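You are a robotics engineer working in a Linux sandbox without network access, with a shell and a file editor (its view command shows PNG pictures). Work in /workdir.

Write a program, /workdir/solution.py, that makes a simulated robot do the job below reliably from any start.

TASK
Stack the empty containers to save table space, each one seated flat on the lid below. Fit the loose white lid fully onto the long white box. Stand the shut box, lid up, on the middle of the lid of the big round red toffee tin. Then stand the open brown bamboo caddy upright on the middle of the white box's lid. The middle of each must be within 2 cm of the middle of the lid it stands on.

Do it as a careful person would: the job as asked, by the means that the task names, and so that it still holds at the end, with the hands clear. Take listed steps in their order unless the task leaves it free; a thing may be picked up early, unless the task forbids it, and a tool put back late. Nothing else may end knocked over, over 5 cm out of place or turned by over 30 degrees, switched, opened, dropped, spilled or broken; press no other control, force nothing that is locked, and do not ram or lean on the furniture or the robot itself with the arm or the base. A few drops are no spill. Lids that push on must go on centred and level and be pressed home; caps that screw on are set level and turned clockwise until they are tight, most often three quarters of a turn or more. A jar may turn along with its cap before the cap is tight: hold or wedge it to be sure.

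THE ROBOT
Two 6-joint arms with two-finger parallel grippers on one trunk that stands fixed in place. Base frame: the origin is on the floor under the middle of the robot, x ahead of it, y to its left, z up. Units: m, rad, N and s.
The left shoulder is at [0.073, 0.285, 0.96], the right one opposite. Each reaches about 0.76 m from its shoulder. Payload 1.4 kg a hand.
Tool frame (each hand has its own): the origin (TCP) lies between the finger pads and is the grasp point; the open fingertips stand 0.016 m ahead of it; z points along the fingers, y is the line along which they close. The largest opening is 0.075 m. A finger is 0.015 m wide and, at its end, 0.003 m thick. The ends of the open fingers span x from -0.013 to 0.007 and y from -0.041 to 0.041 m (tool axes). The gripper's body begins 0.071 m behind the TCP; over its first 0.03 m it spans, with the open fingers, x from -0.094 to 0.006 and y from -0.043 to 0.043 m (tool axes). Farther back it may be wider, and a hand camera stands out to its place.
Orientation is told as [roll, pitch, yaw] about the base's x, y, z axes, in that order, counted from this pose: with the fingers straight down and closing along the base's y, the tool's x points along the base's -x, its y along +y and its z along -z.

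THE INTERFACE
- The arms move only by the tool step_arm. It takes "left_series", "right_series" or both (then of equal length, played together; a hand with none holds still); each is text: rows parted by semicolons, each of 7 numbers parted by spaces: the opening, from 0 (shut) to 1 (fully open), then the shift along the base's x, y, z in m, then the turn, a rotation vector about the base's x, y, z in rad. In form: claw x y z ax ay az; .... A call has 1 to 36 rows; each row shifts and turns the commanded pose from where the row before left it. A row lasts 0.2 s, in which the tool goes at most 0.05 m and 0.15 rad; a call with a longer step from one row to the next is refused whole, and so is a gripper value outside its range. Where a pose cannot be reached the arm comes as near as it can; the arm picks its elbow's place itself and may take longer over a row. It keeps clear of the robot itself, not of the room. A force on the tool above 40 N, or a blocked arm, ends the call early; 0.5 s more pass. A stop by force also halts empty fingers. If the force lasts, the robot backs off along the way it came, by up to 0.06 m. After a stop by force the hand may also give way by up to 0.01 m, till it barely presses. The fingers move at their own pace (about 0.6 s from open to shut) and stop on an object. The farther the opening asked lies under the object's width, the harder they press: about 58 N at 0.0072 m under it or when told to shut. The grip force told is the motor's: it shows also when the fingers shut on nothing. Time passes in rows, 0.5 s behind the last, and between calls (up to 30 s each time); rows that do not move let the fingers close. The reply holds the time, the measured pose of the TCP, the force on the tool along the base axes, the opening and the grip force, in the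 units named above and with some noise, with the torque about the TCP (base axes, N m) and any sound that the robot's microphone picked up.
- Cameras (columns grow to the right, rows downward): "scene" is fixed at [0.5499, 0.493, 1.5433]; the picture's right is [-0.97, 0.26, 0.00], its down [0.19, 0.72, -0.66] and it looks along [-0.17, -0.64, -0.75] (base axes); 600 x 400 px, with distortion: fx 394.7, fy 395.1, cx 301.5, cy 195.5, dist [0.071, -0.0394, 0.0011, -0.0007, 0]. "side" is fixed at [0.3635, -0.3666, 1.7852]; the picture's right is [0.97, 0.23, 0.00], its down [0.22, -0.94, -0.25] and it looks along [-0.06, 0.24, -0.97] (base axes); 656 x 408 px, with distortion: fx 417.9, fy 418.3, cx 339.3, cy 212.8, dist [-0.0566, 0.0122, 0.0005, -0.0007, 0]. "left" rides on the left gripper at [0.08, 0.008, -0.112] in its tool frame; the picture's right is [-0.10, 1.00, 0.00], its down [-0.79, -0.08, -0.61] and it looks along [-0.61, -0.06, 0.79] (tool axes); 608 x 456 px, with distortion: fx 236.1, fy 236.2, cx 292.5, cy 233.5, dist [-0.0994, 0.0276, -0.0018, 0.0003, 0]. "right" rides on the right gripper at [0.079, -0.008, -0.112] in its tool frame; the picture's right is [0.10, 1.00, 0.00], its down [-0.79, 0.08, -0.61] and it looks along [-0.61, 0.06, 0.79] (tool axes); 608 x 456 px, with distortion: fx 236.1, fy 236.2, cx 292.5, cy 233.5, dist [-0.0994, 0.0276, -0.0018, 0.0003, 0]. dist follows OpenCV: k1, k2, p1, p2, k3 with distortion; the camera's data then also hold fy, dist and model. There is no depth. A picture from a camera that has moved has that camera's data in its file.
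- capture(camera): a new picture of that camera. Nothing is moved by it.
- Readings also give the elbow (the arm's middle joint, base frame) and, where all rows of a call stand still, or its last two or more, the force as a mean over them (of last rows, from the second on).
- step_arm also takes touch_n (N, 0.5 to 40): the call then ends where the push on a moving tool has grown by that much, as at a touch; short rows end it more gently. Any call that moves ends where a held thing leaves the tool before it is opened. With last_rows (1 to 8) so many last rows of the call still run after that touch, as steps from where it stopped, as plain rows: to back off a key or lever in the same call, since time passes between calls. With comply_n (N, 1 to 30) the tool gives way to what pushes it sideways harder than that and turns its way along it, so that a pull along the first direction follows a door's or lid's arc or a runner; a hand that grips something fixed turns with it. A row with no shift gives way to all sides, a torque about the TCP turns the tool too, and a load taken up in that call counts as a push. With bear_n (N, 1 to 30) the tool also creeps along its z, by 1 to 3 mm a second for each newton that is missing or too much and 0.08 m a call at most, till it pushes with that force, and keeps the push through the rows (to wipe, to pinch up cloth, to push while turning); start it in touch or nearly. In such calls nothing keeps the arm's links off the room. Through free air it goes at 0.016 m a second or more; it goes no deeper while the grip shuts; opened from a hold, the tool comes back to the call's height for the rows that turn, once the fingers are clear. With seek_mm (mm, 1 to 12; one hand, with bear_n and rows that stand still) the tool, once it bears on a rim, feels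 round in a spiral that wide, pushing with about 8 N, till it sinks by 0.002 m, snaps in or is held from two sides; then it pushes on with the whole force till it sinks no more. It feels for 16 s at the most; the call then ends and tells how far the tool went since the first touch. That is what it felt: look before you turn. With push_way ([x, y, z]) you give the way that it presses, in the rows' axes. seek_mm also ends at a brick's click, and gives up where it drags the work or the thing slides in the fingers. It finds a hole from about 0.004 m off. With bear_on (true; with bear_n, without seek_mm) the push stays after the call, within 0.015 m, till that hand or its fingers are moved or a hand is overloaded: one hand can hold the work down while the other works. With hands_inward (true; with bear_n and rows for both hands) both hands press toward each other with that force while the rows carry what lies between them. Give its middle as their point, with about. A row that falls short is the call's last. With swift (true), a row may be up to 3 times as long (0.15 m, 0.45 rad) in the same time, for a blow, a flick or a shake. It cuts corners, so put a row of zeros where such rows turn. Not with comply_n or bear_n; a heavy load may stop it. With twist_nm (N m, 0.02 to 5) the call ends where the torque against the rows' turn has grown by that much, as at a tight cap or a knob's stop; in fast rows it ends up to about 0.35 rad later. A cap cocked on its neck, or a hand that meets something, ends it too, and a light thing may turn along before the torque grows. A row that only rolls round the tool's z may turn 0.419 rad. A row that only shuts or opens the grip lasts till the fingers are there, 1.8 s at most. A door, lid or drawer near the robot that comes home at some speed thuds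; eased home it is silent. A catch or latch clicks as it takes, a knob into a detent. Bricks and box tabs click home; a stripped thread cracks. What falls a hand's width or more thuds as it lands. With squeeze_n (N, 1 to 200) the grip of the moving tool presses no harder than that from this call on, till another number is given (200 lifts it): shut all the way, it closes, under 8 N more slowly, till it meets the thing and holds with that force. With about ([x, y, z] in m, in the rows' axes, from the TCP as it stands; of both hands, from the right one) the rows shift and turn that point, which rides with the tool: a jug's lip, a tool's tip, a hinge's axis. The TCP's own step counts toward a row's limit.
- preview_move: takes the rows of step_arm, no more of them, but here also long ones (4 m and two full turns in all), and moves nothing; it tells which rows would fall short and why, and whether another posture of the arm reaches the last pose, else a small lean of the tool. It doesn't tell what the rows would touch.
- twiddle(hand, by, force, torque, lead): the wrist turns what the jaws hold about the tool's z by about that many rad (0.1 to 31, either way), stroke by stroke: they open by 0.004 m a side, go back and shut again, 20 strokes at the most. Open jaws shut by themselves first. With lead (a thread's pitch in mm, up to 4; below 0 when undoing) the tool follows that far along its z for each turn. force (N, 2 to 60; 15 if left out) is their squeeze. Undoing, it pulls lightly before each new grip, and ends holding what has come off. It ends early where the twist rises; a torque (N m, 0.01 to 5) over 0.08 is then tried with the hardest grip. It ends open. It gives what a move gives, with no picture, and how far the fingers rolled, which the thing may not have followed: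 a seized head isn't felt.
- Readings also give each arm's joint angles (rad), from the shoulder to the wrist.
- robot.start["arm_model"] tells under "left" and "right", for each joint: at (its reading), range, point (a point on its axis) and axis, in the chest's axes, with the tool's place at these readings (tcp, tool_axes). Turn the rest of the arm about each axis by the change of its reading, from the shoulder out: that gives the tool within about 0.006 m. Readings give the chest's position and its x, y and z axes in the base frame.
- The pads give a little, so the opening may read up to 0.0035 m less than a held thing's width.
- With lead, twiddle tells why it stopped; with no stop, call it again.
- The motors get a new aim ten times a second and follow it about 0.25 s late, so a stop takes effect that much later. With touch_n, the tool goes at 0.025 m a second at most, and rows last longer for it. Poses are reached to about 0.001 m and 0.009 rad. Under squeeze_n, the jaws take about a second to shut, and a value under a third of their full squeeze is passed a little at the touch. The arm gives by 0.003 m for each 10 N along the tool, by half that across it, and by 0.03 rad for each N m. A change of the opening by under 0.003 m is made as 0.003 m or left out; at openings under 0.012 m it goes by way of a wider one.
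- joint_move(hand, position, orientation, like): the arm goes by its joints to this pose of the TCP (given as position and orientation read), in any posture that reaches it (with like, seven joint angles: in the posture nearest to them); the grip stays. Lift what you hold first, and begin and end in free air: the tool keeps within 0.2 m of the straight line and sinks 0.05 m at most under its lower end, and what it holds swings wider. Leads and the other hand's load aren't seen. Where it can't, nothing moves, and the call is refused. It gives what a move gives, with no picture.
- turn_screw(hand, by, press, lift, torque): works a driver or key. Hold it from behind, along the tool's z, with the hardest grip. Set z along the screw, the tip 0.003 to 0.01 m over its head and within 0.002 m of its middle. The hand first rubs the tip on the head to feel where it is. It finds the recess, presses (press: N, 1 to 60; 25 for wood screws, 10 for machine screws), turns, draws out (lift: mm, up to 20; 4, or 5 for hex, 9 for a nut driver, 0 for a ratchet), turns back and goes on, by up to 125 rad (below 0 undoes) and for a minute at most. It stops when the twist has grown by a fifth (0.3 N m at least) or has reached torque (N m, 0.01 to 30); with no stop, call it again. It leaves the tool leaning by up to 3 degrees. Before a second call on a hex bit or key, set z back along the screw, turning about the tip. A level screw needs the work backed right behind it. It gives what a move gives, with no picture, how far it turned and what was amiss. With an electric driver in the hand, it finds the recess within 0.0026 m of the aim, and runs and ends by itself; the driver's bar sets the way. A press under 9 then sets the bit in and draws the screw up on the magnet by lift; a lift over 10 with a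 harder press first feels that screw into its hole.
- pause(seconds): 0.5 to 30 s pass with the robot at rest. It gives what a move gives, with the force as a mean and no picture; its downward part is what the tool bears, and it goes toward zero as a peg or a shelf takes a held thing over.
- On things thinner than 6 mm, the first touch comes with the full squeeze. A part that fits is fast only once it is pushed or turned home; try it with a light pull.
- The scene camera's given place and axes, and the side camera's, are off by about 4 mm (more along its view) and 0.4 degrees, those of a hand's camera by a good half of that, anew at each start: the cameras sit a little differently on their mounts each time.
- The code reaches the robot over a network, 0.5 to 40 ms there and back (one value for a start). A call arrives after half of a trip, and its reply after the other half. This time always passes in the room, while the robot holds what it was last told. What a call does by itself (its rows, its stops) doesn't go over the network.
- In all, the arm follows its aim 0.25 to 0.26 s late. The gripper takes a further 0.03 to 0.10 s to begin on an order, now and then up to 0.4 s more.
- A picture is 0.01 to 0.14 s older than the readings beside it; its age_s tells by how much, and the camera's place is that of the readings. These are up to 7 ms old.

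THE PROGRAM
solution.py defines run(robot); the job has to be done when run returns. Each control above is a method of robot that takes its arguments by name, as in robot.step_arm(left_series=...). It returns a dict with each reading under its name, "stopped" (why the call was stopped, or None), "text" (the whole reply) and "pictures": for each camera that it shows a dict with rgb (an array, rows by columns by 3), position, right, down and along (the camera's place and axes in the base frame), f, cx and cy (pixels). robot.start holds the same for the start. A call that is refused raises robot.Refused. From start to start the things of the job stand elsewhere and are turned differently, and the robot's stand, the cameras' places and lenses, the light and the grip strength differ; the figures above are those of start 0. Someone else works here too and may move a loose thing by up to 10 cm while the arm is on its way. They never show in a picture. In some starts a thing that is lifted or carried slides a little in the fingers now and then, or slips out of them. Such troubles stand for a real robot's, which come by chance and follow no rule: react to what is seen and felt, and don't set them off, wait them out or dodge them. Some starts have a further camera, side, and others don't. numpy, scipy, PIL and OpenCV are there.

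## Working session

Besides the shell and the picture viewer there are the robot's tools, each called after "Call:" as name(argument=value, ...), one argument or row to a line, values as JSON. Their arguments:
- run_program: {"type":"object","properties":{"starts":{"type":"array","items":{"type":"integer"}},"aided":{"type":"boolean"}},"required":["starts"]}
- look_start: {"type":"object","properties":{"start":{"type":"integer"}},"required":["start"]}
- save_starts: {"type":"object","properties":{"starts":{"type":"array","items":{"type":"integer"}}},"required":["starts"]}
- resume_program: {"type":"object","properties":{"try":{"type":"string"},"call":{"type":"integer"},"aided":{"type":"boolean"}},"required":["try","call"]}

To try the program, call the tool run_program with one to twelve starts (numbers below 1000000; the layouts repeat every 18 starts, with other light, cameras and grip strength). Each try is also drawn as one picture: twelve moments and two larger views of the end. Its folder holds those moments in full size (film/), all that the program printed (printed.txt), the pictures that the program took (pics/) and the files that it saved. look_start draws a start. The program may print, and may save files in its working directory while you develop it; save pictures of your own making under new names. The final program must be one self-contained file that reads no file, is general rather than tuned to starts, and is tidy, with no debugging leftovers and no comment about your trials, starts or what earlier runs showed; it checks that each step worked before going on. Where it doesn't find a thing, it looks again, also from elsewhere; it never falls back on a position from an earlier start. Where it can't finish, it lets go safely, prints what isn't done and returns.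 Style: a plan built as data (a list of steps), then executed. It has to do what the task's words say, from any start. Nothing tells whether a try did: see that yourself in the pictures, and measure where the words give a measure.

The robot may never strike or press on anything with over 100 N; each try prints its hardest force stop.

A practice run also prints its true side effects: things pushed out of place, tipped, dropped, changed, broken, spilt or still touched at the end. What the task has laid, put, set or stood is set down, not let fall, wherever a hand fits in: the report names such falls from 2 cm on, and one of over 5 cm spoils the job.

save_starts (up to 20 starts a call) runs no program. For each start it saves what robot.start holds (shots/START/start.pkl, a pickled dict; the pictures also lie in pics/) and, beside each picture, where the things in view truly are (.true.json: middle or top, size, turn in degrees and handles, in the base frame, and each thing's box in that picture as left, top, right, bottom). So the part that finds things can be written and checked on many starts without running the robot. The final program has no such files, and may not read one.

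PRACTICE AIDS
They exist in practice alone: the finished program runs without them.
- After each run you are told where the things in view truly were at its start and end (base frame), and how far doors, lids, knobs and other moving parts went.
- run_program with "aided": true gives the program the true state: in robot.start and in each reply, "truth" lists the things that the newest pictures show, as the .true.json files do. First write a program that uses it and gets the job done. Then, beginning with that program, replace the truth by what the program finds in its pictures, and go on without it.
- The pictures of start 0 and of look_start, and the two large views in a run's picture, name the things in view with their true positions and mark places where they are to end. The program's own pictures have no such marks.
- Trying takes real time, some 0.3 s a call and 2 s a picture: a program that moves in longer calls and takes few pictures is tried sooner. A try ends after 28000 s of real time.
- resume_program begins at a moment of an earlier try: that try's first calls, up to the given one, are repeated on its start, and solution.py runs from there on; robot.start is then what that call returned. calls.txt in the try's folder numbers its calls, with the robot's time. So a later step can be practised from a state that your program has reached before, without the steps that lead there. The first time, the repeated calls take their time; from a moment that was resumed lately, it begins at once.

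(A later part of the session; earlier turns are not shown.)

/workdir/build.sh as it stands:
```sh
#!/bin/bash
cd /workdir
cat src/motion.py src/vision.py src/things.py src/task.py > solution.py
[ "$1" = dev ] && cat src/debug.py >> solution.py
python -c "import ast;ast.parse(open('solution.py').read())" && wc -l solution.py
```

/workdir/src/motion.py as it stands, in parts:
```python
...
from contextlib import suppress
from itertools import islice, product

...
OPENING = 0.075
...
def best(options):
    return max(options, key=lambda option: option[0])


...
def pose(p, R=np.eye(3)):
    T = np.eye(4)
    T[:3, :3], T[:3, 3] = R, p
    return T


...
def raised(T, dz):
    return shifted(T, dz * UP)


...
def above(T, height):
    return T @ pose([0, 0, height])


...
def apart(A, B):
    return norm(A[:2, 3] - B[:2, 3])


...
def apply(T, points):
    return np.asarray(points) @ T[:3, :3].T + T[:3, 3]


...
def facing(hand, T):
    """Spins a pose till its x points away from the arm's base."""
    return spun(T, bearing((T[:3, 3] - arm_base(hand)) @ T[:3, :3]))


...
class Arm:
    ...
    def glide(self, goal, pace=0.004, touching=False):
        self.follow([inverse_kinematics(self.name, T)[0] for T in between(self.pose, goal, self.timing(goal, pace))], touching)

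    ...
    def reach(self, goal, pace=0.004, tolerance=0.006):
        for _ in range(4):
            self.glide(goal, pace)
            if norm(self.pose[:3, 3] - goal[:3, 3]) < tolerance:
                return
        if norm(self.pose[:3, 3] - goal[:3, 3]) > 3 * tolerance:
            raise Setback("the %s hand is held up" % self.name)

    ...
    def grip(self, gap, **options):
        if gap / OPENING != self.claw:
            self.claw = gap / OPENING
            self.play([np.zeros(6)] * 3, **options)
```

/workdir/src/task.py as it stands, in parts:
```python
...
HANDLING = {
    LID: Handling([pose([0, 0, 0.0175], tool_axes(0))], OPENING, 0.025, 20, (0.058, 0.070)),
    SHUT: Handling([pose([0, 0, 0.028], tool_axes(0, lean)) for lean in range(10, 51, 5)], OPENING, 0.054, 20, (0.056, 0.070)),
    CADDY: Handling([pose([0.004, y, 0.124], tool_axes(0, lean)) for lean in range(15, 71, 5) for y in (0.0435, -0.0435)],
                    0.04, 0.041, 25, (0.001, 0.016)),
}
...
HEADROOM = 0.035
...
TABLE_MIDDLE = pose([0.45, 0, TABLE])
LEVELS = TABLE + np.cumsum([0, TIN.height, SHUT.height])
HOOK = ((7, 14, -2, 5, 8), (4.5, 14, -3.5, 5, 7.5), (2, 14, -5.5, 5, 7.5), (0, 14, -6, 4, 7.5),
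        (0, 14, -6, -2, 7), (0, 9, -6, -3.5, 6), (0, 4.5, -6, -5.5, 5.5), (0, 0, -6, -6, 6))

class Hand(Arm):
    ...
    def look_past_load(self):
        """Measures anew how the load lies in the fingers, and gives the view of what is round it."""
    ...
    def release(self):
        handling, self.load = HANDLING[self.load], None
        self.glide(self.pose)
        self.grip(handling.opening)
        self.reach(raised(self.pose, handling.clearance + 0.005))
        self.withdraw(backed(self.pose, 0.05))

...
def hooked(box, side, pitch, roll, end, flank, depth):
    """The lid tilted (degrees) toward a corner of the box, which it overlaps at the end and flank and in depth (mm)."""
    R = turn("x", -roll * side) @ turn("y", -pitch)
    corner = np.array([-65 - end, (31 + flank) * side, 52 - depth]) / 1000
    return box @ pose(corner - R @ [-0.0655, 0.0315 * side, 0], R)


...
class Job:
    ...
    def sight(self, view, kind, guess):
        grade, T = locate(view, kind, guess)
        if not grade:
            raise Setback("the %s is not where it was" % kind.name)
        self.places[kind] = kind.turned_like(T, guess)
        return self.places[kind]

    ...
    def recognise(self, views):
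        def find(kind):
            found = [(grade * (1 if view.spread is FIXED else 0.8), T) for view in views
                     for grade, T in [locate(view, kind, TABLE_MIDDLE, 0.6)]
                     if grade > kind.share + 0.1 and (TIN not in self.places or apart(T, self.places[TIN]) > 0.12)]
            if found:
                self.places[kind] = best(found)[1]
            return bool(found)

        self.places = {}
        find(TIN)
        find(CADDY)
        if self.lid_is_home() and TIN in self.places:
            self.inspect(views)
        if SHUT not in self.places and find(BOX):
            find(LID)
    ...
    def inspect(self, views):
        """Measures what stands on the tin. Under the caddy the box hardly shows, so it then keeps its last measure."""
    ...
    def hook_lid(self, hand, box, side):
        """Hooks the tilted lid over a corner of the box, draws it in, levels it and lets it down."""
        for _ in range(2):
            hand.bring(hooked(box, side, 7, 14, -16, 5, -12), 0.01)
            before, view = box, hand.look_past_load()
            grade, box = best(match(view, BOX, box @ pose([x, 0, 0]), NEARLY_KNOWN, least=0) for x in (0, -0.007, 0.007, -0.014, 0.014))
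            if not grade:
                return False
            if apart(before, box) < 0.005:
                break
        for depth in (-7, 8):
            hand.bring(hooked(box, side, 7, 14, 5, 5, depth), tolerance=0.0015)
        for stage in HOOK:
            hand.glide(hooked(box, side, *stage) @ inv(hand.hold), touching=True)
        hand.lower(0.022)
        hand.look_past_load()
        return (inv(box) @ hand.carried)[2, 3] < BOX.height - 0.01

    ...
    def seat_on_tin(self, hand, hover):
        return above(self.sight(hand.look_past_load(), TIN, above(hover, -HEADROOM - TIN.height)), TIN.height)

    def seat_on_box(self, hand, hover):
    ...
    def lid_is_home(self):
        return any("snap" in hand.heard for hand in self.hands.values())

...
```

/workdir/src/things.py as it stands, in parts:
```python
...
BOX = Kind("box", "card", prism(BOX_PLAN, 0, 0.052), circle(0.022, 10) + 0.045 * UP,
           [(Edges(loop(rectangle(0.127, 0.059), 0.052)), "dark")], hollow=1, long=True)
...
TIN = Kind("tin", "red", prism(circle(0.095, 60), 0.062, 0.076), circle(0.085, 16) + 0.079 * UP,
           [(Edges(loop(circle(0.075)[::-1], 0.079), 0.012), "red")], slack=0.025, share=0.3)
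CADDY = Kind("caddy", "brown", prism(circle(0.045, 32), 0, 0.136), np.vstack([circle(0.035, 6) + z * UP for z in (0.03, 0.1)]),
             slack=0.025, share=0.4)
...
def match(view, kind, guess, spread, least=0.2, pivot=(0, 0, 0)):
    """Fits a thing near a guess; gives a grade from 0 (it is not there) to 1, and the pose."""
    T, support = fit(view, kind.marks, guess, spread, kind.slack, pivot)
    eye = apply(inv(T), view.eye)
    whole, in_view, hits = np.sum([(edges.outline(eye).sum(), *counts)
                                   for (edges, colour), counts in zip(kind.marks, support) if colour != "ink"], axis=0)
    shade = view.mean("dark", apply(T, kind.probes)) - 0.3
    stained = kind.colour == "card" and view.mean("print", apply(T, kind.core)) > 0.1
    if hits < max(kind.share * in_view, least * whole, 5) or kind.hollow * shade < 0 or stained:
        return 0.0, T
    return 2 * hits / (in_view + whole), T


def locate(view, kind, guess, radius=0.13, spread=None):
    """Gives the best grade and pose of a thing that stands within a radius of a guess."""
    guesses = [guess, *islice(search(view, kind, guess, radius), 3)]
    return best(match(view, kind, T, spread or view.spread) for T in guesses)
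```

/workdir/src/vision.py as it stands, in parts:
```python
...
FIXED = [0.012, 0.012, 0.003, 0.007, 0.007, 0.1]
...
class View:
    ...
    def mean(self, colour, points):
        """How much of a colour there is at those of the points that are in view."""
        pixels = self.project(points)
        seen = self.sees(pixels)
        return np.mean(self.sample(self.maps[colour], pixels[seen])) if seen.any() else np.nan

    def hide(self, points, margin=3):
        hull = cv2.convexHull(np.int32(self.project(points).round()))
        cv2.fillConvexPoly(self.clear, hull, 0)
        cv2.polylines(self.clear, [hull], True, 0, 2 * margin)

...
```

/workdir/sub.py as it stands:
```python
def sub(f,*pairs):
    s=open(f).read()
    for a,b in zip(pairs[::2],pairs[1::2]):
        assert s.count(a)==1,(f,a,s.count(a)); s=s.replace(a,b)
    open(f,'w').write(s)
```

```bash
cd /workdir && python - <<'E'
from sub import sub
sub('src/things.py',
'''    shade = view.mean("dark", apply(T, kind.probes)) - 0.3
''','''    shade = view.mean("dark", apply(T, kind.probes)) - 0.3 if norm(eye) > 0.25 else 0
''',
'''    """Fits a thing near a guess; gives a grade from 0 (it is not there) to 1, and the pose."""
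''','''    """Fits a thing near a guess; gives a grade from 0 (it is not there) to 1, and the pose.

    Shade tells a hollow thing from a closed one, except from close by, where the hand casts its own."""
''')
sub('src/task.py',
'''HOOK = ((7, 14, -2, 5, 8), (4.5, 14, -3.5, 5, 7.5), (2, 14, -5.5, 5, 7.5), (0, 14, -6, 4, 7.5),
        (0, 14, -6, -2, 7), (0, 9, -6, -3.5, 6), (0, 4.5, -6, -5.5, 5.5), (0, 0, -6, -6, 6))''',
'''HOOK = ((7, 14, -2, 6, 8.5), (4.5, 14, -3.5, 6, 8.5), (2, 14, -5.5, 6, 8.5), (0, 14, -6, 5, 8.5),
        (0, 14, -6, -2, 8.5), (0, 9, -6, -3.5, 8.5), (0, 4.5, -6, -5.5, 8.5), (0, 0, -6, -6, 9))''',
'hooked(box, side, 7, 14, 5, 5, depth)','hooked(box, side, 7, 14, 5, 6, depth)',
'< BOX.height - 0.01','< BOX.height - 0.0075',
'''        handling, self.load = HANDLING[self.load], None
        self.glide(self.pose)
        self.grip(handling.opening)
        self.reach(raised(self.pose, handling.clearance + 0.005))
''','''        """Opens a little and lifts before it opens fully, so that no finger drags the thing along."""
        handling, self.load = HANDLING[self.load], None
        self.glide(self.pose)
        self.grip(min(self.gap + 0.012, OPENING))
        self.glide(raised(self.pose, 0.008))
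        self.grip(handling.opening)
        self.reach(raised(self.pose, handling.clearance - 0.003))
''',
'''        return above(self.sight(hand.look_past_load(), TIN, above(hover, -HEADROOM - TIN.height)), TIN.height)
''','''        """Aims a little short, since the arm gives way outward as it sets the box down."""
        tin = self.sight(hand.look_past_load(), TIN, above(hover, -HEADROOM - TIN.height))
        return facing(hand.name, tin) @ pose([-0.005, 0, TIN.height])
''',
'''            found = [(grade * (1 if view.spread is FIXED else 0.8), T) for view in views
                     for grade, T in [locate(view, kind, TABLE_MIDDLE, 0.6)]
                     if grade > kind.share + 0.1 and (TIN not in self.places or apart(T, self.places[TIN]) > 0.12)]
            if found:
                self.places[kind] = best(found)[1]
            return bool(found)

        self.places = {}
        find(TIN)
        find(CADDY)
        if self.lid_is_home() and TIN in self.places:
            self.inspect(views)
''','''            found = [(grade * (1 if view.spread is FIXED else 0.8), T, view) for view in views
                     for grade, T in [locate(view, kind, TABLE_MIDDLE, 0.6)]
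                     if grade > kind.share + 0.1 and (TIN not in self.places or apart(T, self.places[TIN]) > 0.11)]
            if found:
                self.places[kind] = best(found)[1]
            return [(view, apply(T, kind.corners)) for _, T, view in found]

        self.places, views = {}, deepcopy(views)
        in_front = find(TIN) + find(CADDY)
        if self.lid_is_home() and TIN in self.places:
            self.inspect(views)
        for view, corners in in_front:
            view.hide(corners)
''')
sub('src/motion.py','from itertools','from copy import deepcopy\nfrom itertools')
sub('src/task.py','(1 if view.spread is FIXED else 0.8)','(1 if view.spread == FIXED else 0.8)')
E
./build.sh dev
```

```text
1053 solution.py
```

Call:
run_program(
  starts=[13,20,21,22,23,24,25,26,27,28,29,30],
  aided=true,
)

```text
start 13: the program ran to its end; ended at 309 s after 231 calls; force stops 0; side effects: none; picture: runs/024_start13/film.png
truly, at the start (base frame, m): long white box middle [0.51, -0.233, 0.776], turned -90.0 degrees; toffee tin lid middle [0.55, -0.05, 0.82], turned -90.0 degrees; bamboo caddy middle [0.334, 0.088, 0.818], turned -99.0 degrees; long white box lid middle [0.37, -0.23, 0.759], turned -90.0 degrees; toffee tin middle [0.55, -0.05, 0.788], turned -90.0 degrees; postal scale tare button middle [0.594, -0.485, 0.769], slid to -0.0 (shut 0.0, open 0.002)
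truly, at the end (base frame, m): long white box middle [0.556, -0.046, 0.855], turned -155.0 degrees; toffee tin lid middle [0.55, -0.05, 0.82], turned -90.0 degrees; bamboo caddy middle [0.548, -0.05, 0.951], turned -121.0 degrees; long white box lid middle [0.556, -0.046, 0.874], turned -155.0 degrees; postal scale tare button middle [0.594, -0.485, 0.769], slid to -0.0 (shut 0.0, open 0.002); toffee tin middle [0.55, -0.05, 0.788], turned -90.0 degrees
truly, parts that move: postal scale tare button slides from 0 (shut) to 2 (open) mm: -0 at the start, -0 to -0 on the way, -0 at the end; small chain bell turns from 0 (shut) to 360 (open) degrees: -0.2 at the start, -0.2 to -0.2 on the way, -0.2 at the end; tiny chain bell turns from 0 (shut) to 360 (open) degrees: 0 at the start, 0 to 0 on the way, 0 at the end; medium chain bell turns from 0 (shut) to 360 (open) degrees: -1.3 at the start, -1.3 to -1.3 on the way, -1.3 at the end; large chain bell turns from 0 (shut) to 360 (open) degrees: 0.3 at the start, 0.3 to 0.3 on the way, 0.3 at the end; mini cow bell clip jaw turns from 0 (shut) to 32 (open) degrees: -0 at the start, -0 to -0 on the way, -0 at the end; mini cow bell clip jaw turns from 0 (shut) to 32 (open) degrees: -0 at the start, -0 to -0 on the way, -0 at the end; mini cow bell clip jaw turns from 0 (shut) to 32 (open) degrees: -0 at the start, -0 to -0 on the way, -0 at the end
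done

start 20: the program ran to its end; ended at 289 s after 232 calls; force stops 0; side effects: caddy tipped; caddy was dropped, not set down; picture: runs/024_start20/film.png
truly, at the start (base frame, m): long white box middle [0.447, -0.397, 0.776], turned -90.0 degrees; toffee tin lid middle [0.55, -0.05, 0.82], turned -90.0 degrees; bamboo caddy middle [0.406, 0.175, 0.818], turned 65.0 degrees; long white box lid middle [0.37, -0.23, 0.759], turned -90.0 degrees; toffee tin middle [0.55, -0.05, 0.788], turned -90.0 degrees
truly, at the end (base frame, m): long white box middle [0.55, -0.049, 0.855], turned 29.0 degrees; toffee tin lid middle [0.553, -0.048, 0.82], turned -90.0 degrees; long white box lid middle [0.55, -0.049, 0.874], turned 29.0 degrees; postal scale tare button middle [0.594, -0.485, 0.769], slid to -0.0 (shut 0.0, open 0.002); toffee tin middle [0.553, -0.048, 0.788], turned -90.0 degrees
truly, parts that move: postal scale tare button slides from 0 (shut) to 2 (open) mm: -0 at the start, -0 to -0 on the way, -0 at the end; small chain bell clapper turns from -26 (shut) to 26 (open) degrees: 0 at the start, 0 to 0 on the way, 0 at the end; tiny chain bell turns from 0 (shut) to 360 (open) degrees: 0 at the start, 0 to 0 on the way, 0 at the end; small chain bell turns from 0 (shut) to 360 (open) degrees: -0.2 at the start, -0.2 to -0.2 on the way, -0.2 at the end; tiny string bell turns from 0 (shut) to 360 (open) degrees: 0.1 at the start, 0.1 to 0.1 on the way, 0.1 at the end; mini cow bell clip jaw turns from 0 (shut) to 32 (open) degrees: -0 at the start, -0 to -0 on the way, -0 at the end; medium chain bell clapper turns from -25 (shut) to 25 (open) degrees: 0 at the start, 0 to 0 on the way, 0 at the end; mini cow bell clip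 turns from -55 (shut) to 55 (open) degrees: -0.6 at the start, -0.6 to -0.6 on the way, -0.6 at the end
stand the caddy on the box: the caddy cannot be brought that far
stand the caddy on the box: the caddy is not to be found
stand the caddy on the box: the caddy is not to be found
not done: stand the caddy on the box

start 21: the program ran to its end; ended at 163 s after 124 calls; force stops 0; side effects: none; picture: runs/024_start21/film.png
truly, at the start (base frame, m): long white box middle [0.481, -0.217, 0.776], turned -90.0 degrees; toffee tin lid middle [0.55, 0.05, 0.82], turned -90.0 degrees; bamboo caddy middle [0.423, 0.258, 0.818], turned 166.0 degrees; long white box lid middle [0.37, -0.13, 0.759], turned -90.0 degrees; toffee tin middle [0.55, 0.05, 0.788], turned -90.0 degrees; postal scale tare button middle [0.594, -0.385, 0.769], slid to -0.0 (shut 0.0, open 0.002); pen middle [0.615, -0.475, 0.755], turned -30.0 degrees
truly, at the end (base frame, m): long white box middle [0.553, 0.048, 0.855], turned -142.0 degrees; toffee tin lid middle [0.55, 0.05, 0.82], turned -90.0 degrees; bamboo caddy middle [0.544, 0.048, 0.951], turned 179.0 degrees; long white box lid middle [0.553, 0.048, 0.874], turned -142.0 degrees; postal scale tare button middle [0.594, -0.385, 0.769], slid to -0.0 (shut 0.0, open 0.002); toffee tin middle [0.55, 0.05, 0.788], turned -90.0 degrees; pen middle [0.615, -0.475, 0.755], turned -30.0 degrees
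truly, parts that move: postal scale tare button slides from 0 (shut) to 2 (open) mm: -0 at the start, -0 to -0 on the way, -0 at the end; small chain bell clapper turns from -26 (shut) to 26 (open) degrees: 0 at the start, 0 to 0 on the way, 0 at the end; tiny chain bell turns from 0 (shut) to 360 (open) degrees: 0 at the start, 0 to 0 on the way, 0 at the end; small chain bell turns from 0 (shut) to 360 (open) degrees: -0.2 at the start, -0.2 to -0.2 on the way, -0.2 at the end; medium chain bell clapper turns from -25 (shut) to 25 (open) degrees: 0 at the start, 0 to 0 on the way, 0 at the end; medium chain bell turns from 0 (shut) to 360 (open) degrees: -1.3 at the start, -1.3 to -1.3 on the way, -1.3 at the end; tiny string bell turns from 0 (shut) to 360 (open) degrees: 0.1 at the start, 0.1 to 0.1 on the way, 0.1 at the end; mini cow bell clip jaw turns from 0 (shut) to 32 (open) degrees: -0 at the start, -0 to -0 on the way, -0 at the end
done

start 22: the program ran to its end; ended at 265 s after 205 calls; force stops 0; side effects: none; picture: runs/024_start22/film.png
truly, at the start (base frame, m): long white box middle [0.57, -0.34, 0.776], turned -90.0 degrees; toffee tin lid middle [0.6, -0.05, 0.82], turned -90.0 degrees; bamboo caddy middle [0.396, 0.131, 0.818], turned -172.0 degrees; long white box lid middle [0.42, -0.23, 0.759], turned -90.0 degrees; toffee tin middle [0.6, -0.05, 0.788], turned -90.0 degrees
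truly, at the end (base frame, m): long white box middle [0.608, -0.043, 0.855], turned 27.0 degrees; toffee tin lid middle [0.6, -0.05, 0.82], turned -90.0 degrees; bamboo caddy middle [0.61, -0.044, 0.951], turned 152.0 degrees; long white box lid middle [0.608, -0.043, 0.874], turned 27.0 degrees
truly, parts that move: postal scale tare button slides from 0 (shut) to 2 (open) mm: -0 at the start, -0 to -0 on the way, -0 at the end; small chain bell turns from 0 (shut) to 360 (open) degrees: -0.2 at the start, -0.2 to -0.2 on the way, -0.2 at the end; medium chain bell turns from 0 (shut) to 360 (open) degrees: -1.3 at the start, -1.3 to -1.3 on the way, -1.3 at the end; tiny chain bell turns from 0 (shut) to 360 (open) degrees: 0 at the start, 0 to 0 on the way, 0 at the end; large chain bell turns from 0 (shut) to 360 (open) degrees: 0.3 at the start, 0.3 to 0.3 on the way, 0.3 at the end; small chain bell clapper turns from -26 (shut) to 26 (open) degrees: 0 at the start, 0 to 0 on the way, 0 at the end; medium chain bell clapper turns from -25 (shut) to 25 (open) degrees: 0 at the start, 0 to 0 on the way, 0 at the end; tiny string bell turns from 0 (shut) to 360 (open) degrees: 0.1 at the start, 0.1 to 0.1 on the way, 0.1 at the end
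done

start 23: the program ran to its end; ended at 197 s after 154 calls; force stops 0; side effects: none; picture: runs/024_start23/film.png
truly, at the start (base frame, m): long white box middle [0.494, -0.354, 0.776], turned -90.0 degrees; toffee tin lid middle [0.55, 0.0, 0.82], turned -90.0 degrees; bamboo caddy middle [0.531, 0.211, 0.818], turned -15.0 degrees; long white box lid middle [0.37, -0.18, 0.759], turned -90.0 degrees; toffee tin middle [0.55, 0.0, 0.788], turned -90.0 degrees; postal scale tare button middle [0.594, -0.435, 0.769], slid to -0.0 (shut 0.0, open 0.002)
truly, at the end (base frame, m): long white box middle [0.557, 0.001, 0.855], turned 35.0 degrees; toffee tin lid middle [0.55, 0.0, 0.82], turned -90.0 degrees; bamboo caddy middle [0.552, -0.005, 0.952], turned -28.0 degrees; long white box lid middle [0.557, 0.001, 0.875], turned 35.0 degrees; postal scale tare button middle [0.594, -0.435, 0.769], slid to -0.0 (shut 0.0, open 0.002)
truly, parts that move: postal scale tare button slides from 0 (shut) to 2 (open) mm: -0 at the start, -0 to -0 on the way, -0 at the end; small chain bell clapper turns from -26 (shut) to 26 (open) degrees: 0 at the start, 0 to 0 on the way, 0 at the end; small chain bell turns from 0 (shut) to 360 (open) degrees: -0.2 at the start, -0.2 to -0.2 on the way, -0.2 at the end; tiny chain bell turns from 0 (shut) to 360 (open) degrees: 0 at the start, 0 to 0 on the way, 0 at the end; medium chain bell clapper turns from -25 (shut) to 25 (open) degrees: 0 at the start, 0 to 0 on the way, 0 at the end; tiny string bell turns from 0 (shut) to 360 (open) degrees: 0.1 at the start, 0.1 to 0.1 on the way, 0.1 at the end; mini cow bell clip jaw turns from 0 (shut) to 32 (open) degrees: -0 at the start, -0 to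 -0 on the way, -0 at the end; medium chain bell turns from 0 (shut) to 360 (open) degrees: -1.3 at the start, -1.3 to -1.3 on the way, -1.3 at the end
done

start 24: the program ran to its end; ended at 195 s after 153 calls; force stops 0; side effects: none; picture: runs/024_start24/film.png
truly, at the start (base frame, m): long white box middle [0.42, -0.246, 0.776], turned -90.0 degrees; toffee tin lid middle [0.5, 0.05, 0.82], turned -90.0 degrees; bamboo caddy middle [0.449, 0.288, 0.818], turned -97.0 degrees; long white box lid middle [0.32, -0.13, 0.759], turned -90.0 degrees; toffee tin middle [0.5, 0.05, 0.788], turned -90.0 degrees; postal scale tare button middle [0.544, -0.385, 0.769], slid to -0.0 (shut 0.0, open 0.002); postal scale middle [0.63, -0.33, 0.759], turned -90.0 degrees; pen middle [0.565, -0.475, 0.755], turned -30.0 degrees
truly, at the end (base frame, m): long white box middle [0.507, 0.049, 0.855], turned -143.0 degrees; toffee tin lid middle [0.5, 0.05, 0.82], turned -90.0 degrees; bamboo caddy middle [0.502, 0.05, 0.951], turned -105.0 degrees; long white box lid middle [0.507, 0.049, 0.874], turned -143.0 degrees; postal scale tare button middle [0.544, -0.385, 0.769], slid to -0.0 (shut 0.0, open 0.002); toffee tin middle [0.5, 0.05, 0.788], turned -90.0 degrees; pen middle [0.565, -0.475, 0.755], turned -30.0 degrees; postal scale middle [0.63, -0.33, 0.759], turned -90.0 degrees
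truly, parts that move: postal scale tare button slides from 0 (shut) to 2 (open) mm: -0 at the start, -0 to -0 on the way, -0 at the end; small chain bell clapper turns from -26 (shut) to 26 (open) degrees: 0 at the start, 0 to 0 on the way, 0 at the end; tiny chain bell turns from 0 (shut) to 360 (open) degrees: 0 at the start, 0 to 0 on the way, 0 at the end; small chain bell turns from 0 (shut) to 360 (open) degrees: -0.2 at the start, -0.2 to -0.2 on the way, -0.2 at the end; medium chain bell clapper turns from -25 (shut) to 25 (open) degrees: 0 at the start, 0 to 0 on the way, 0 at the end; medium chain bell turns from 0 (shut) to 360 (open) degrees: -1.3 at the start, -1.3 to -1.3 on the way, -1.3 at the end; tiny string bell turns from 0 (shut) to 360 (open) degrees: 0.1 at the start, 0.1 to 0.1 on the way, 0.1 at the end; mini cow bell clip jaw turns from 0 (shut) to 32 (open) degrees: -0 at the start, -0 to -0 on the way, -0 at the end
done

start 25: the program ran to its end; ended at 200 s after 163 calls; force stops 0; side effects: none; picture: runs/024_start25/film.png
truly, at the start (base frame, m): long white box middle [0.449, -0.323, 0.776], turned -90.0 degrees; toffee tin lid middle [0.55, -0.05, 0.82], turned -90.0 degrees; bamboo caddy middle [0.353, 0.187, 0.818], turned -145.0 degrees; long white box lid middle [0.37, -0.23, 0.759], turned -90.0 degrees; toffee tin middle [0.55, -0.05, 0.788], turned -90.0 degrees
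truly, at the end (base frame, m): long white box middle [0.556, -0.042, 0.855], turned -150.0 degrees; toffee tin lid middle [0.55, -0.05, 0.82], turned -90.0 degrees; bamboo caddy middle [0.552, -0.045, 0.951], turned -150.0 degrees; long white box lid middle [0.556, -0.042, 0.874], turned -150.0 degrees; postal scale tare button middle [0.594, -0.485, 0.769], slid to -0.0 (shut 0.0, open 0.002); toffee tin middle [0.55, -0.05, 0.788], turned -90.0 degrees
truly, parts that move: postal scale tare button slides from 0 (shut) to 2 (open) mm: -0 at the start, -0 to -0 on the way, -0 at the end; small chain bell clapper turns from -26 (shut) to 26 (open) degrees: 0 at the start, 0 to 0 on the way, 0 at the end; tiny chain bell turns from 0 (shut) to 360 (open) degrees: 0 at the start, 0 to 0 on the way, 0 at the end; small chain bell turns from 0 (shut) to 360 (open) degrees: -0.2 at the start, -0.2 to -0.2 on the way, -0.2 at the end; medium chain bell clapper turns from -25 (shut) to 25 (open) degrees: 0 at the start, 0 to 0 on the way, 0 at the end; medium chain bell turns from 0 (shut) to 360 (open) degrees: -1.3 at the start, -1.3 to -1.3 on the way, -1.3 at the end; tiny string bell turns from 0 (shut) to 360 (open) degrees: 0.1 at the start, 0.1 to 0.1 on the way, 0.1 at the end; mini cow bell clip jaw turns from 0 (shut) to 32 (open) degrees: -0 at the start, -0 to -0 on the way, -0 at the end
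done

start 26: the program ran to its end; ended at 272 s after 221 calls; force stops 0; side effects: none; picture: runs/024_start26/film.png
truly, at the start (base frame, m): long white box middle [0.472, -0.326, 0.776], turned -90.0 degrees; toffee tin lid middle [0.55, 0.0, 0.82], turned -90.0 degrees; bamboo caddy middle [0.369, 0.261, 0.818], turned -134.0 degrees; long white box lid middle [0.37, -0.18, 0.759], turned -90.0 degrees; toffee tin middle [0.55, 0.0, 0.788], turned -90.0 degrees; postal scale tare button middle [0.594, -0.435, 0.769], slid to -0.0 (shut 0.0, open 0.002); postal scale middle [0.68, -0.38, 0.759], turned -90.0 degrees; pen middle [0.615, -0.525, 0.755], turned -30.0 degrees
truly, at the end (base frame, m): long white box middle [0.556, 0.001, 0.855], turned 27.0 degrees; toffee tin lid middle [0.55, 0.0, 0.82], turned -90.0 degrees; bamboo caddy middle [0.559, 0.0, 0.951], turned -99.0 degrees; long white box lid middle [0.556, 0.001, 0.874], turned 27.0 degrees; postal scale tare button middle [0.594, -0.435, 0.769], slid to -0.0 (shut 0.0, open 0.002)
truly, parts that move: postal scale tare button slides from 0 (shut) to 2 (open) mm: -0 at the start, -0 to -0 on the way, -0 at the end; small chain bell clapper turns from -26 (shut) to 26 (open) degrees: 0 at the start, 0 to 0 on the way, 0 at the end; tiny chain bell turns from 0 (shut) to 360 (open) degrees: 0 at the start, 0 to 0 on the way, 0 at the end; small chain bell turns from 0 (shut) to 360 (open) degrees: -0.2 at the start, -0.2 to -0.2 on the way, -0.2 at the end; medium chain bell clapper turns from -25 (shut) to 25 (open) degrees: 0 at the start, 0 to 0 on the way, 0 at the end; tiny string bell turns from 0 (shut) to 360 (open) degrees: 0.1 at the start, 0.1 to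 0.1 on the way, 0.1 at the end; mini cow bell clip jaw turns from 0 (shut) to 32 (open) degrees: -0 at the start, -0 to -0 on the way, -0 at the end; medium chain bell turns from 0 (shut) to 360 (open) degrees: -1.3 at the start, -1.3 to -1.3 on the way, -1.3 at the end
stand the caddy on the box: the right hand is held up
stand the caddy on the box: the right hand is held up
done

start 27: the program ran to its end; ended at 193 s after 147 calls; force stops 0; side effects: none; picture: runs/024_start27/film.png
truly, at the start (base frame, m): long white box middle [0.485, -0.221, 0.776], turned -90.0 degrees; toffee tin lid middle [0.55, 0.05, 0.82], turned -90.0 degrees; bamboo caddy middle [0.371, 0.204, 0.818], turned -13.0 degrees; long white box lid middle [0.37, -0.13, 0.759], turned -90.0 degrees; toffee tin middle [0.55, 0.05, 0.788], turned -90.0 degrees; postal scale tare button middle [0.594, -0.385, 0.769], slid to -0.0 (shut 0.0, open 0.002); postal scale middle [0.68, -0.33, 0.759], turned -90.0 degrees; pen middle [0.615, -0.475, 0.755], turned -30.0 degrees
truly, at the end (base frame, m): long white box middle [0.548, 0.052, 0.855], turned -145.0 degrees; toffee tin lid middle [0.55, 0.05, 0.82], turned -90.0 degrees; bamboo caddy middle [0.546, 0.05, 0.951], turned 14.0 degrees; long white box lid middle [0.548, 0.052, 0.874], turned -145.0 degrees; postal scale tare button middle [0.594, -0.385, 0.769], slid to -0.0 (shut 0.0, open 0.002); toffee tin middle [0.55, 0.05, 0.788], turned -90.0 degrees; pen middle [0.615, -0.475, 0.755], turned -30.0 degrees
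truly, parts that move: postal scale tare button slides from 0 (shut) to 2 (open) mm: -0 at the start, -0 to -0 on the way, -0 at the end; small chain bell clapper turns from -26 (shut) to 26 (open) degrees: 0 at the start, 0 to 0 on the way, 0 at the end; tiny chain bell turns from 0 (shut) to 360 (open) degrees: 0 at the start, 0 to 0 on the way, 0 at the end; small chain bell turns from 0 (shut) to 360 (open) degrees: -0.2 at the start, -0.2 to -0.2 on the way, -0.2 at the end; medium chain bell clapper turns from -25 (shut) to 25 (open) degrees: 0 at the start, 0 to 0 on the way, 0 at the end; medium chain bell turns from 0 (shut) to 360 (open) degrees: -1.3 at the start, -1.3 to -1.3 on the way, -1.3 at the end; tiny string bell turns from 0 (shut) to 360 (open) degrees: 0.1 at the start, 0.1 to 0.1 on the way, 0.1 at the end; mini cow bell clip jaw turns from 0 (shut) to 32 (open) degrees: -0 at the start, -0 to -0 on the way, -0 at the end
done

start 28: the program ran to its end; ended at 280 s after 216 calls; force stops 0; side effects: none; picture: runs/024_start28/film.png
truly, at the start (base frame, m): long white box middle [0.503, -0.251, 0.776], turned -90.0 degrees; toffee tin lid middle [0.55, 0.0, 0.82], turned -90.0 degrees; bamboo caddy middle [0.387, 0.165, 0.818], turned -12.0 degrees; long white box lid middle [0.37, -0.18, 0.759], turned -90.0 degrees; toffee tin middle [0.55, 0.0, 0.788], turned -90.0 degrees; postal scale tare button middle [0.594, -0.435, 0.769], slid to -0.0 (shut 0.0, open 0.002); postal scale middle [0.68, -0.38, 0.759], turned -90.0 degrees; pen middle [0.615, -0.525, 0.755], turned -30.0 degrees
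truly, at the end (base frame, m): long white box middle [0.554, 0.002, 0.855], turned -149.0 degrees; toffee tin lid middle [0.55, 0.0, 0.82], turned -90.0 degrees; bamboo caddy middle [0.557, 0.001, 0.951], turned -25.0 degrees; long white box lid middle [0.554, 0.002, 0.874], turned -149.0 degrees; postal scale tare button middle [0.594, -0.435, 0.769], slid to -0.0 (shut 0.0, open 0.002)
truly, parts that move: postal scale tare button slides from 0 (shut) to 2 (open) mm: -0 at the start, -0 to -0 on the way, -0 at the end; small chain bell clapper turns from -26 (shut) to 26 (open) degrees: 0 at the start, 0 to 0 on the way, 0 at the end; small chain bell turns from 0 (shut) to 360 (open) degrees: -0.2 at the start, -0.2 to -0.2 on the way, -0.2 at the end; tiny chain bell turns from 0 (shut) to 360 (open) degrees: 0 at the start, 0 to 0 on the way, 0 at the end; medium chain bell clapper turns from -25 (shut) to 25 (open) degrees: 0 at the start, 0 to 0 on the way, 0 at the end; medium chain bell turns from 0 (shut) to 360 (open) degrees: -1.3 at the start, -1.3 to -1.3 on the way, -1.3 at the end; large chain bell turns from 0 (shut) to 360 (open) degrees: 0.3 at the start, 0.3 to 0.3 on the way, 0.3 at the end; tiny string bell turns from 0 (shut) to 360 (open) degrees: 0.1 at the start, 0.1 to 0.1 on the way, 0.1 at the end
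done

start 29: the program ran to its end; ended at 162 s after 135 calls; force stops 0; side effects: none; picture: runs/024_start29/film.png
truly, at the start (base frame, m): long white box middle [0.507, -0.162, 0.776], turned -90.0 degrees; toffee tin lid middle [0.55, 0.05, 0.82], turned -90.0 degrees; bamboo caddy middle [0.387, 0.233, 0.818], turned -61.0 degrees; long white box lid middle [0.37, -0.13, 0.759], turned -90.0 degrees; toffee tin middle [0.55, 0.05, 0.788], turned -90.0 degrees; postal scale tare button middle [0.594, -0.385, 0.769], slid to -0.0 (shut 0.0, open 0.002); postal scale middle [0.68, -0.33, 0.759], turned -90.0 degrees; pen middle [0.615, -0.475, 0.755], turned -30.0 degrees
truly, at the end (base frame, m): long white box middle [0.551, 0.052, 0.855], turned -142.0 degrees; toffee tin lid middle [0.55, 0.05, 0.82], turned -90.0 degrees; bamboo caddy middle [0.551, 0.048, 0.951], turned -27.0 degrees; long white box lid middle [0.551, 0.052, 0.874], turned -142.0 degrees; postal scale tare button middle [0.594, -0.385, 0.769], slid to -0.0 (shut 0.0, open 0.002); toffee tin middle [0.55, 0.05, 0.788], turned -90.0 degrees; pen middle [0.615, -0.475, 0.755], turned -30.0 degrees
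truly, parts that move: postal scale tare button slides from 0 (shut) to 2 (open) mm: -0 at the start, -0 to -0 on the way, -0 at the end; small chain bell clapper turns from -26 (shut) to 26 (open) degrees: 0 at the start, 0 to 0 on the way, 0 at the end; tiny chain bell turns from 0 (shut) to 360 (open) degrees: 0 at the start, 0 to 0 on the way, 0 at the end; small chain bell turns from 0 (shut) to 360 (open) degrees: -0.2 at the start, -0.2 to -0.2 on the way, -0.2 at the end; medium chain bell turns from 0 (shut) to 360 (open) degrees: -1.3 at the start, -1.3 to -1.3 on the way, -1.3 at the end; large chain bell turns from 0 (shut) to 360 (open) degrees: 0.3 at the start, 0.3 to 0.3 on the way, 0.3 at the end; mini cow bell clip jaw turns from 0 (shut) to 32 (open) degrees: -0 at the start, -0 to -0 on the way, -0 at the end; medium chain bell clapper turns from -25 (shut) to 25 (open) degrees: 0 at the start, 0 to 0 on the way, 0 at the end
done

start 30: the program ran to its end; ended at 145 s after 95 calls; force stops 0; side effects: none; picture: runs/024_start30/film.png
truly, at the start (base frame, m): long white box middle [0.415, -0.264, 0.776], turned -90.0 degrees; toffee tin lid middle [0.5, 0.0, 0.82], turned -90.0 degrees; bamboo caddy middle [0.442, 0.254, 0.818], turned -159.0 degrees; long white box lid middle [0.32, -0.18, 0.759], turned -90.0 degrees; toffee tin middle [0.5, 0.0, 0.788], turned -90.0 degrees; postal scale tare button middle [0.544, -0.435, 0.769], slid to -0.0 (shut 0.0, open 0.002); postal scale middle [0.63, -0.38, 0.759], turned -90.0 degrees; pen middle [0.565, -0.525, 0.755], turned -30.0 degrees
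truly, at the end (base frame, m): long white box middle [0.424, -0.259, 0.776], turned -90.0 degrees; toffee tin lid middle [0.5, 0.0, 0.82], turned -90.0 degrees; bamboo caddy middle [0.442, 0.254, 0.818], turned -159.0 degrees; long white box lid middle [0.424, -0.259, 0.795], turned -90.0 degrees; postal scale tare button middle [0.544, -0.435, 0.769], slid to -0.0 (shut 0.0, open 0.002); postal scale middle [0.63, -0.38, 0.759], turned -90.0 degrees; pen middle [0.565, -0.525, 0.755], turned -30.0 degrees; toffee tin middle [0.5, 0.0, 0.788], turned -90.0 degrees; brass turtle middle [0.633, 0.411, 0.757], turned -50.0 degrees
truly, parts that move: postal scale tare button slides from 0 (shut) to 2 (open) mm: -0 at the start, -0 to -0 on the way, -0 at the end; small chain bell clapper turns from -26 (shut) to 26 (open) degrees: 0 at the start, 0 to 0 on the way, 0 at the end; tiny chain bell turns from 0 (shut) to 360 (open) degrees: 0 at the start, 0 to 0 on the way, 0 at the end; small chain bell turns from 0 (shut) to 360 (open) degrees: -0.2 at the start, -0.2 to -0.2 on the way, -0.2 at the end; medium chain bell clapper turns from -25 (shut) to 25 (open) degrees: 0 at the start, 0 to 0 on the way, 0 at the end; medium chain bell turns from 0 (shut) to 360 (open) degrees: -1.3 at the start, -1.3 to -1.3 on the way, -1.3 at the end
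fit the lid onto the box: the shut box is not where it was
fit the lid onto the box: the lid is out of reach
not done: fit the lid onto the box; press the lid home; stand the box on the tin; stand the caddy on the box
```

```bash
cd /workdir && grep -v 'grip\| survey ' runs/024_start20/trace.txt | sed -n '/PLAN caddy/,/SURVEY/p' | head -64 | cut -c1-150; echo; grep -v '    mv\|grip' runs/024_start30/trace.txt | sed -n '/HOOK/,$p' | head -24 | cut -c1-150
```

```text
138.1 PLAN caddy right lean 45 y-0.043 [401.5 178.3 748.8] y38.2 t0.0 -> [547.6 -64.  910.6] y25.8 t0.0 margins 0.76 [0.39, 0.59]
144.8     mv r c110 [368.4  95.6 987.3] err [-2.1 -2.8 -4.3] f [2.8 4.4 2. ] 
144.8   #31 right locate caddy g0.89 [393.4 175.3 739.6] y37.7 t4.7 d [-8.1 -3.  -9.2] TRUE [406. 175. 818.] y65 t0
146.9     mv r c112 [417.7 122.3 927.7] err [0.7 2.5 1.8] f [-3.7 -4.  -0.2] 
146.9   #32 right locate caddy g0.78 [394.1 173.7 743.8] y37.8 t5.2 d [ 0.7 -1.5  4.2] TRUE [406. 175. 818.] y65 t0
149.4     mv r c114 [439.1 136.5 903.7] err [ 1.4  0.7 -0.7] f [-9.  -9.  -1.9] 
149.4   #33 right locate caddy g0.76 [395.5 172.8 746.1] y38.8 t5.3 d [ 1.4 -0.9  2.3] TRUE [406. 175. 818.] y65 t0
150.3     mv r c116 [440.  135.2 903.9] err [ 0.9  0.7 -2.7] f [ 3.2  4.  -0.4] 
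150.3   #34 right locate caddy g0.76 [396.4 172.9 747. ] y38.1 t5.1 d [0.9 0.  0.9] TRUE [406. 175. 818.] y65 t0
151.7     mv r c118 [438.3 135.2 893.6] err [-1.1  0.8  1.9] f [-1.9 -0.9  1.5] 
153.4     mv r c119 [439.1 134.2 874.1] err [-0.3 -0.2  2.4] f [0.  0.8 2.4] 
154.6     mv r c120 [437.  133.9 862.6] err [-2.4 -0.5 -4.1] f [-2.1 -0.7  1.3] 
155.5     mv r c121 [439.9 133.8 865.9] err [ 0.5 -0.6 -0.8] f [ 0.9  2.  -2.2] 
159.8     mv r c123 [437.2 131.  872. ] err [ -2.6  -3.2 -13.7] f [-2.7 -2.5 -3.5] 
161.1     mv r c124 [439.  134.5 886.2] err [-0.8  0.3  0.5] f [ 0.2  0.3 -4.7] 
161.1   #35 right match caddy g0.53 [399.9 168.3 769. ] y38.4 t5.4 d [ 4.9 -4.7  1.7] TRUE [408. 171. 838.] y65 t0
161.1   hold caddy [88.8 41.1 82.6] [ 1.4 46.8 -0.4] gap 0.0078
164.7     mv r c126 [ 425.   117.4 1031.8] err [2.4 1.7 7. ] f [-3.  -3.3 -2.8] 
165.4     mv r c127 [ 424.1  115.6 1027.6] err [ 1.5 -0.1  2.8] f [4.3 5.8 1.9] 
170.5     mv r c128 [ 575.4 -112.  1019.6] err [-0.2 -1.7 -4.1] f [-7.9 -1.4 -4.1] 
171.2     mv r c129 [ 574.6 -111.2 1020.1] err [-1.  -0.9 -3.6] f [10.   3.6  2.4] 
172.0     mv r c130 [ 576.1 -110.6 1022.2] err [ 0.5 -0.3 -1.5] f [-6.4 -1.5 -5. ] 
172.0   #36 right match caddy g0.79 [564.1 -53.6 903.6] y24.7 t9.9 d [16.4 10.7 -2.6] TRUE [562. -65. 974.] y52 t9
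172.0   hold caddy [77.  43.3 98.2] [-0.6 37.5  0.6] gap 0.0062
174.8     mv l c132 [ 373.2   66.1 1088.3] err [-0.3 -1.6 -1.7] f [-0.3  1.9 -0.9] 
174.8   #37 scene locate tin g0.69 [549.7 -65.5 739.9] y2.3 t0.3 d [-0.5 -2.2 -2. ] TRUE [550. -50. 820.] y-90 t0
174.8   #38 side locate tin g0.60 [544.3 -43.3 741.1] y-2.4 t0.1 d [-5.9 20.  -0.8] TRUE [550. -50. 820.] y-90 t0
174.8   #39 left locate tin g0.59 [561.8 -40.4 727.9] y-0.3 t1.7 d [ 11.6  22.9 -14. ] TRUE [550. -50. 820.] y-90 t0
174.8   #37 scene locate caddy g0.41 [568.1 -67.3 907.7] y26.1 t0.4 d [21.3 -1.3 -1. ] TRUE [562. -65. 974.] y52 t9
174.8   #38 side locate caddy g0.00 [549.6 -53.9 909.6] y26.1 t0.1 d [ 7.4 -9.8 -0.2] TRUE [562. -65. 974.] y52 t9
174.8   #39 left locate caddy g0.00 [567.1 -50.6 897.4] y26.5 t1.8 d [10.7 -5.5  0.9] TRUE [562. -65. 974.] y52 t9
174.8   TRI caddy [19.1 -2.4 88.7] y26.1 t0.2 TRUE [-2.  0. 35.] [ 12. -15. 154.]
177.6     mv r c136 [ 565.6 -104.9 1025.7] err [0.7 0.3 0.5] f [-9.6 -3.3 -5.1] 
177.6   #40 right match caddy g0.81 [539.  -60.4 904. ] y25.9 t4.8 d [ 0.2  0.1 -0.2] TRUE [546. -67. 975.] y53 t1
177.6   hold caddy [76.9 43.3 98.5] [-0.5 37.2  1. ] gap 0.0062
177.6   #41 scene locate tin g0.70 [548.6 -68.  737.6] y1.3 t0.3 d [-1.1 -2.6 -2.2] TRUE [550. -50. 820.] y-90 t0
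177.6   #42 side locate tin g0.62 [544.8 -43.2 739.3] y-3.7 t0.1 d [-4.9 22.2 -0.6] TRUE [550. -50. 820.] y-90 t0
177.6   #43 left locate tin g0.58 [562.1 -40.7 727.7] y-0.2 t1.6 d [ 12.4  24.7 -12.2] TRUE [550. -50. 820.] y-90 t0
177.6   #41 scene locate caddy g0.48 [547.4 -71.2 906.4] y26.1 t0.4 d [ 1.3 -2.9  0. ] TRUE [546. -67. 975.] y53 t1
177.6   #42 side locate caddy g0.00 [542.2 -63.6 907.4] y26.2 t0.1 d [ -0.4 -19.5  -0.6] TRUE [546. -67. 975.] y53 t1
177.6   #43 left locate caddy g0.83 [555.7 -62.7 890.4] y24.3 t1.7 d [ -0.7 -17.8  -5.9] TRUE [546. -67. 975.] y53 t1
177.6   TRI caddy [ -4.7 -15.9  84.7] y24.3 t0.1 TRUE [-2.  0. 35.] [ -4. -17. 155.]
177.6 LETGO : the caddy cannot be brought that far
180.8     mv l c141 [ 301.5  300.3 1021.3] err [1.5 0.3 1.3] f [ 3.  -0.4  2.5] 
184.1     mv r c143 [ 520.1 -123.8 1058.5] err [ 1.1 -1.1  2.6] f [11.   4.2  5.4] 
185.6     mv r c144 [ 489.5 -136.  1088.5] err [-2.6 -1.5  0. ] f [8.  3.7 5.7] 
187.3     mv r c145 [ 443.7 -153.1 1120.9] err [0.9 0.7 2.4] f [5.4 3.1 4.4] 
188.3     mv r c146 [ 443.5 -153.3 1119.7] err [-0.2 -0.2  1.8] f [6.5 2.7 4.6] T
189.4     mv r c147 [ 442.1 -153.8 1113.3] err [-1.6 -0.7 -1.6] f [4.2 1.3 2.4] T
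190.3     mv r c148 [ 442.  -153.  1110.9] err [-1.7  0.1 -1. ] f [4.6 1.  3.3] T
191.3     mv r c149 [ 442.2 -153.8 1107.9] err [-1.5 -0.7 -1. ] f [4.4 1.9 2.4] T
192.3     mv r c150 [ 441.6 -153.5 1104.1] err [-2.1 -0.4 -1.8] f [7.4 2.4 6.6] T
193.3     mv r c151 [ 440.3 -153.1 1101.9] err [-3.4  0.  -1. ] f [6.9 0.9 4.1] T
194.2     mv r c152 [ 441.5 -154.8 1099.5] err [-2.2 -1.7 -0.4] f [3.5 1.7 3.7] T
195.2     mv r c153 [ 441.8 -153.5 1096.2] err [-1.9 -0.4 -0.7] f [4.4 0.6 2.4] T
196.1     mv r c154 [ 442.  -154.5 1092.9] err [-1.7 -1.4 -1. ] f [4.5 1.6 3. ] T
197.0     mv r c155 [ 441.4 -153.3 1089.5] err [-2.3 -0.2 -1.4] f [3.  0.6 2.4] T
197.9     mv r c156 [ 441.5 -154.8 1086.1] err [-2.2 -1.7 -1.8] f [1.3 1.3 0.1] T
198.8     mv r c157 [ 441.4 -153.2 1083.4] err [-2.3 -0.1 -1.5] f [3.3 0.4 2.7] T
199.8     mv r c158 [ 441.1 -154.8 1081. ] err [-2.6 -1.7 -0.9] f [4.1 1.7 1.8] T
200.7     mv r c159 [ 441.  -154.3 1077.6] err [-2.7 -1.2 -1.3] f [3.8 1.5 1.7] T
201.6     mv r c160 [ 442.1 -153.9 1075.3] err [-1.6 -0.8 -0.6] f [4.6 1.2 1.9] T
202.5     mv r c161 [ 441.5 -153.5 1072.7] err [-2.2 -0.4 -0.2] f [2.6 0.6 1.3] T
203.4     mv r c162 [ 441.  -154.1 1068.3] err [-2.7 -1.  -1.6] f [6.5 2.4 3.8] T

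 54.2 HOOK True depth vs first look 19.0
 60.8   #13 right locate shut box g0.00 [ 426.1 -257.7  754.7] y88.2 t1.5 d [1.1 0.1 3.1] TRUE [ 424. -259.  776.] y-90 t0
 60.8 LETGO : the shut box is not where it was
 66.7   #14 scene survey tin g1.00 [497.4   3.  748.8] y5.0 t0.1 d  TRUE [500.   0. 820.] y-90 t0
 66.7   #15 side survey tin g0.96 [501.6  -4.1 748.1] y-7.2 t0.0 d  TRUE [500.   0. 820.] y-90 t0
 66.7   #16 left survey tin g0.80 [472.8  -9.  740.4] y0.1 t2.9 d  TRUE [500.   0. 820.] y-90 t0
 66.7   #17 right survey tin g1.00 [530.8  17.3 760.5] y-0.2 t4.5 d  TRUE [500.   0. 820.] y-90 t0
 66.7   #14 scene survey caddy g0.89 [438.4 258.  747.8] y-5.7 t0.2 d  TRUE [442. 254. 818.] y-159 t0
 66.7   #15 side survey caddy g0.77 [443.9 253.1 748.2] y-7.6 t0.4 d  TRUE [442. 254. 818.] y-159 t0
 66.7   #16 left survey caddy g0.94 [450.  248.2 744.1] y3.1 t2.8 d  TRUE [442. 254. 818.] y-159 t0
 66.7   #14 scene survey tin g1.00 [496.8   2.5 747.5] y5.1 t0.1 d  TRUE [500.   0. 820.] y-90 t0
 66.7   #15 side survey tin g0.95 [501.8  -4.2 747.9] y-4.1 t0.0 d  TRUE [500.   0. 820.] y-90 t0
 66.7   #16 left survey tin g0.81 [478.3 -14.7 735.6] y0.1 t2.9 d  TRUE [500.   0. 820.] y-90 t0
 66.7   #17 right survey tin g1.00 [530.9  17.3 760.5] y-0.2 t4.5 d  TRUE [500.   0. 820.] y-90 t0
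 66.7   TRI shut box None TRUE [ -76. -259.  -44.] [-58. 254.  -2.]
 66.7 INSPECT {} TRUE [ -76. -259.  -44.] [-58. 254.  -2.]
 66.7   #16 left survey box g0.60 [ 143.1 -319.6  753.6] y82.3 t3.1 d  TRUE [ 424. -259.  776.] y-90 t0
 66.7   #14 scene survey lid g0.58 [ 403.5 -283.4  750.4] y90.9 t0.0 d  TRUE [ 424. -259.  795.] y-90 t0
 66.7   #15 side survey lid g0.55 [ 425.9 -266.3  750. ] y90.7 t0.0 d  TRUE [ 424. -259.  795.] y-90 t0
 66.7   #17 right survey lid g0.52 [ 442.  -251.8  747.7] y88.0 t0.9 d  TRUE [ 424. -259.  795.] y-90 t0
 66.7 SURVEY None {'tin': '[496.8   2.5 747.5] y-0.0 t0.1', 'caddy': '[438.4 258.  747.8] y-5.7 t0.2', 'box': '[ 143.1 -319.6  753.6] y82.3 t3.1'}
 74.3   #14 scene survey tin g1.00 [497.4   3.  748.8] y5.0 t0.1 d  TRUE [500.   0. 820.] y-90 t0
 74.3   #15 side survey tin g0.96 [501.6  -4.1 748.1] y-7.2 t0.0 d  TRUE [500.   0. 820.] y-90 t0
 74.3   #16 left survey tin g0.80 [472.8  -9.  740.4] y0.1 t2.9 d  TRUE [500.   0. 820.] y-90 t0
```

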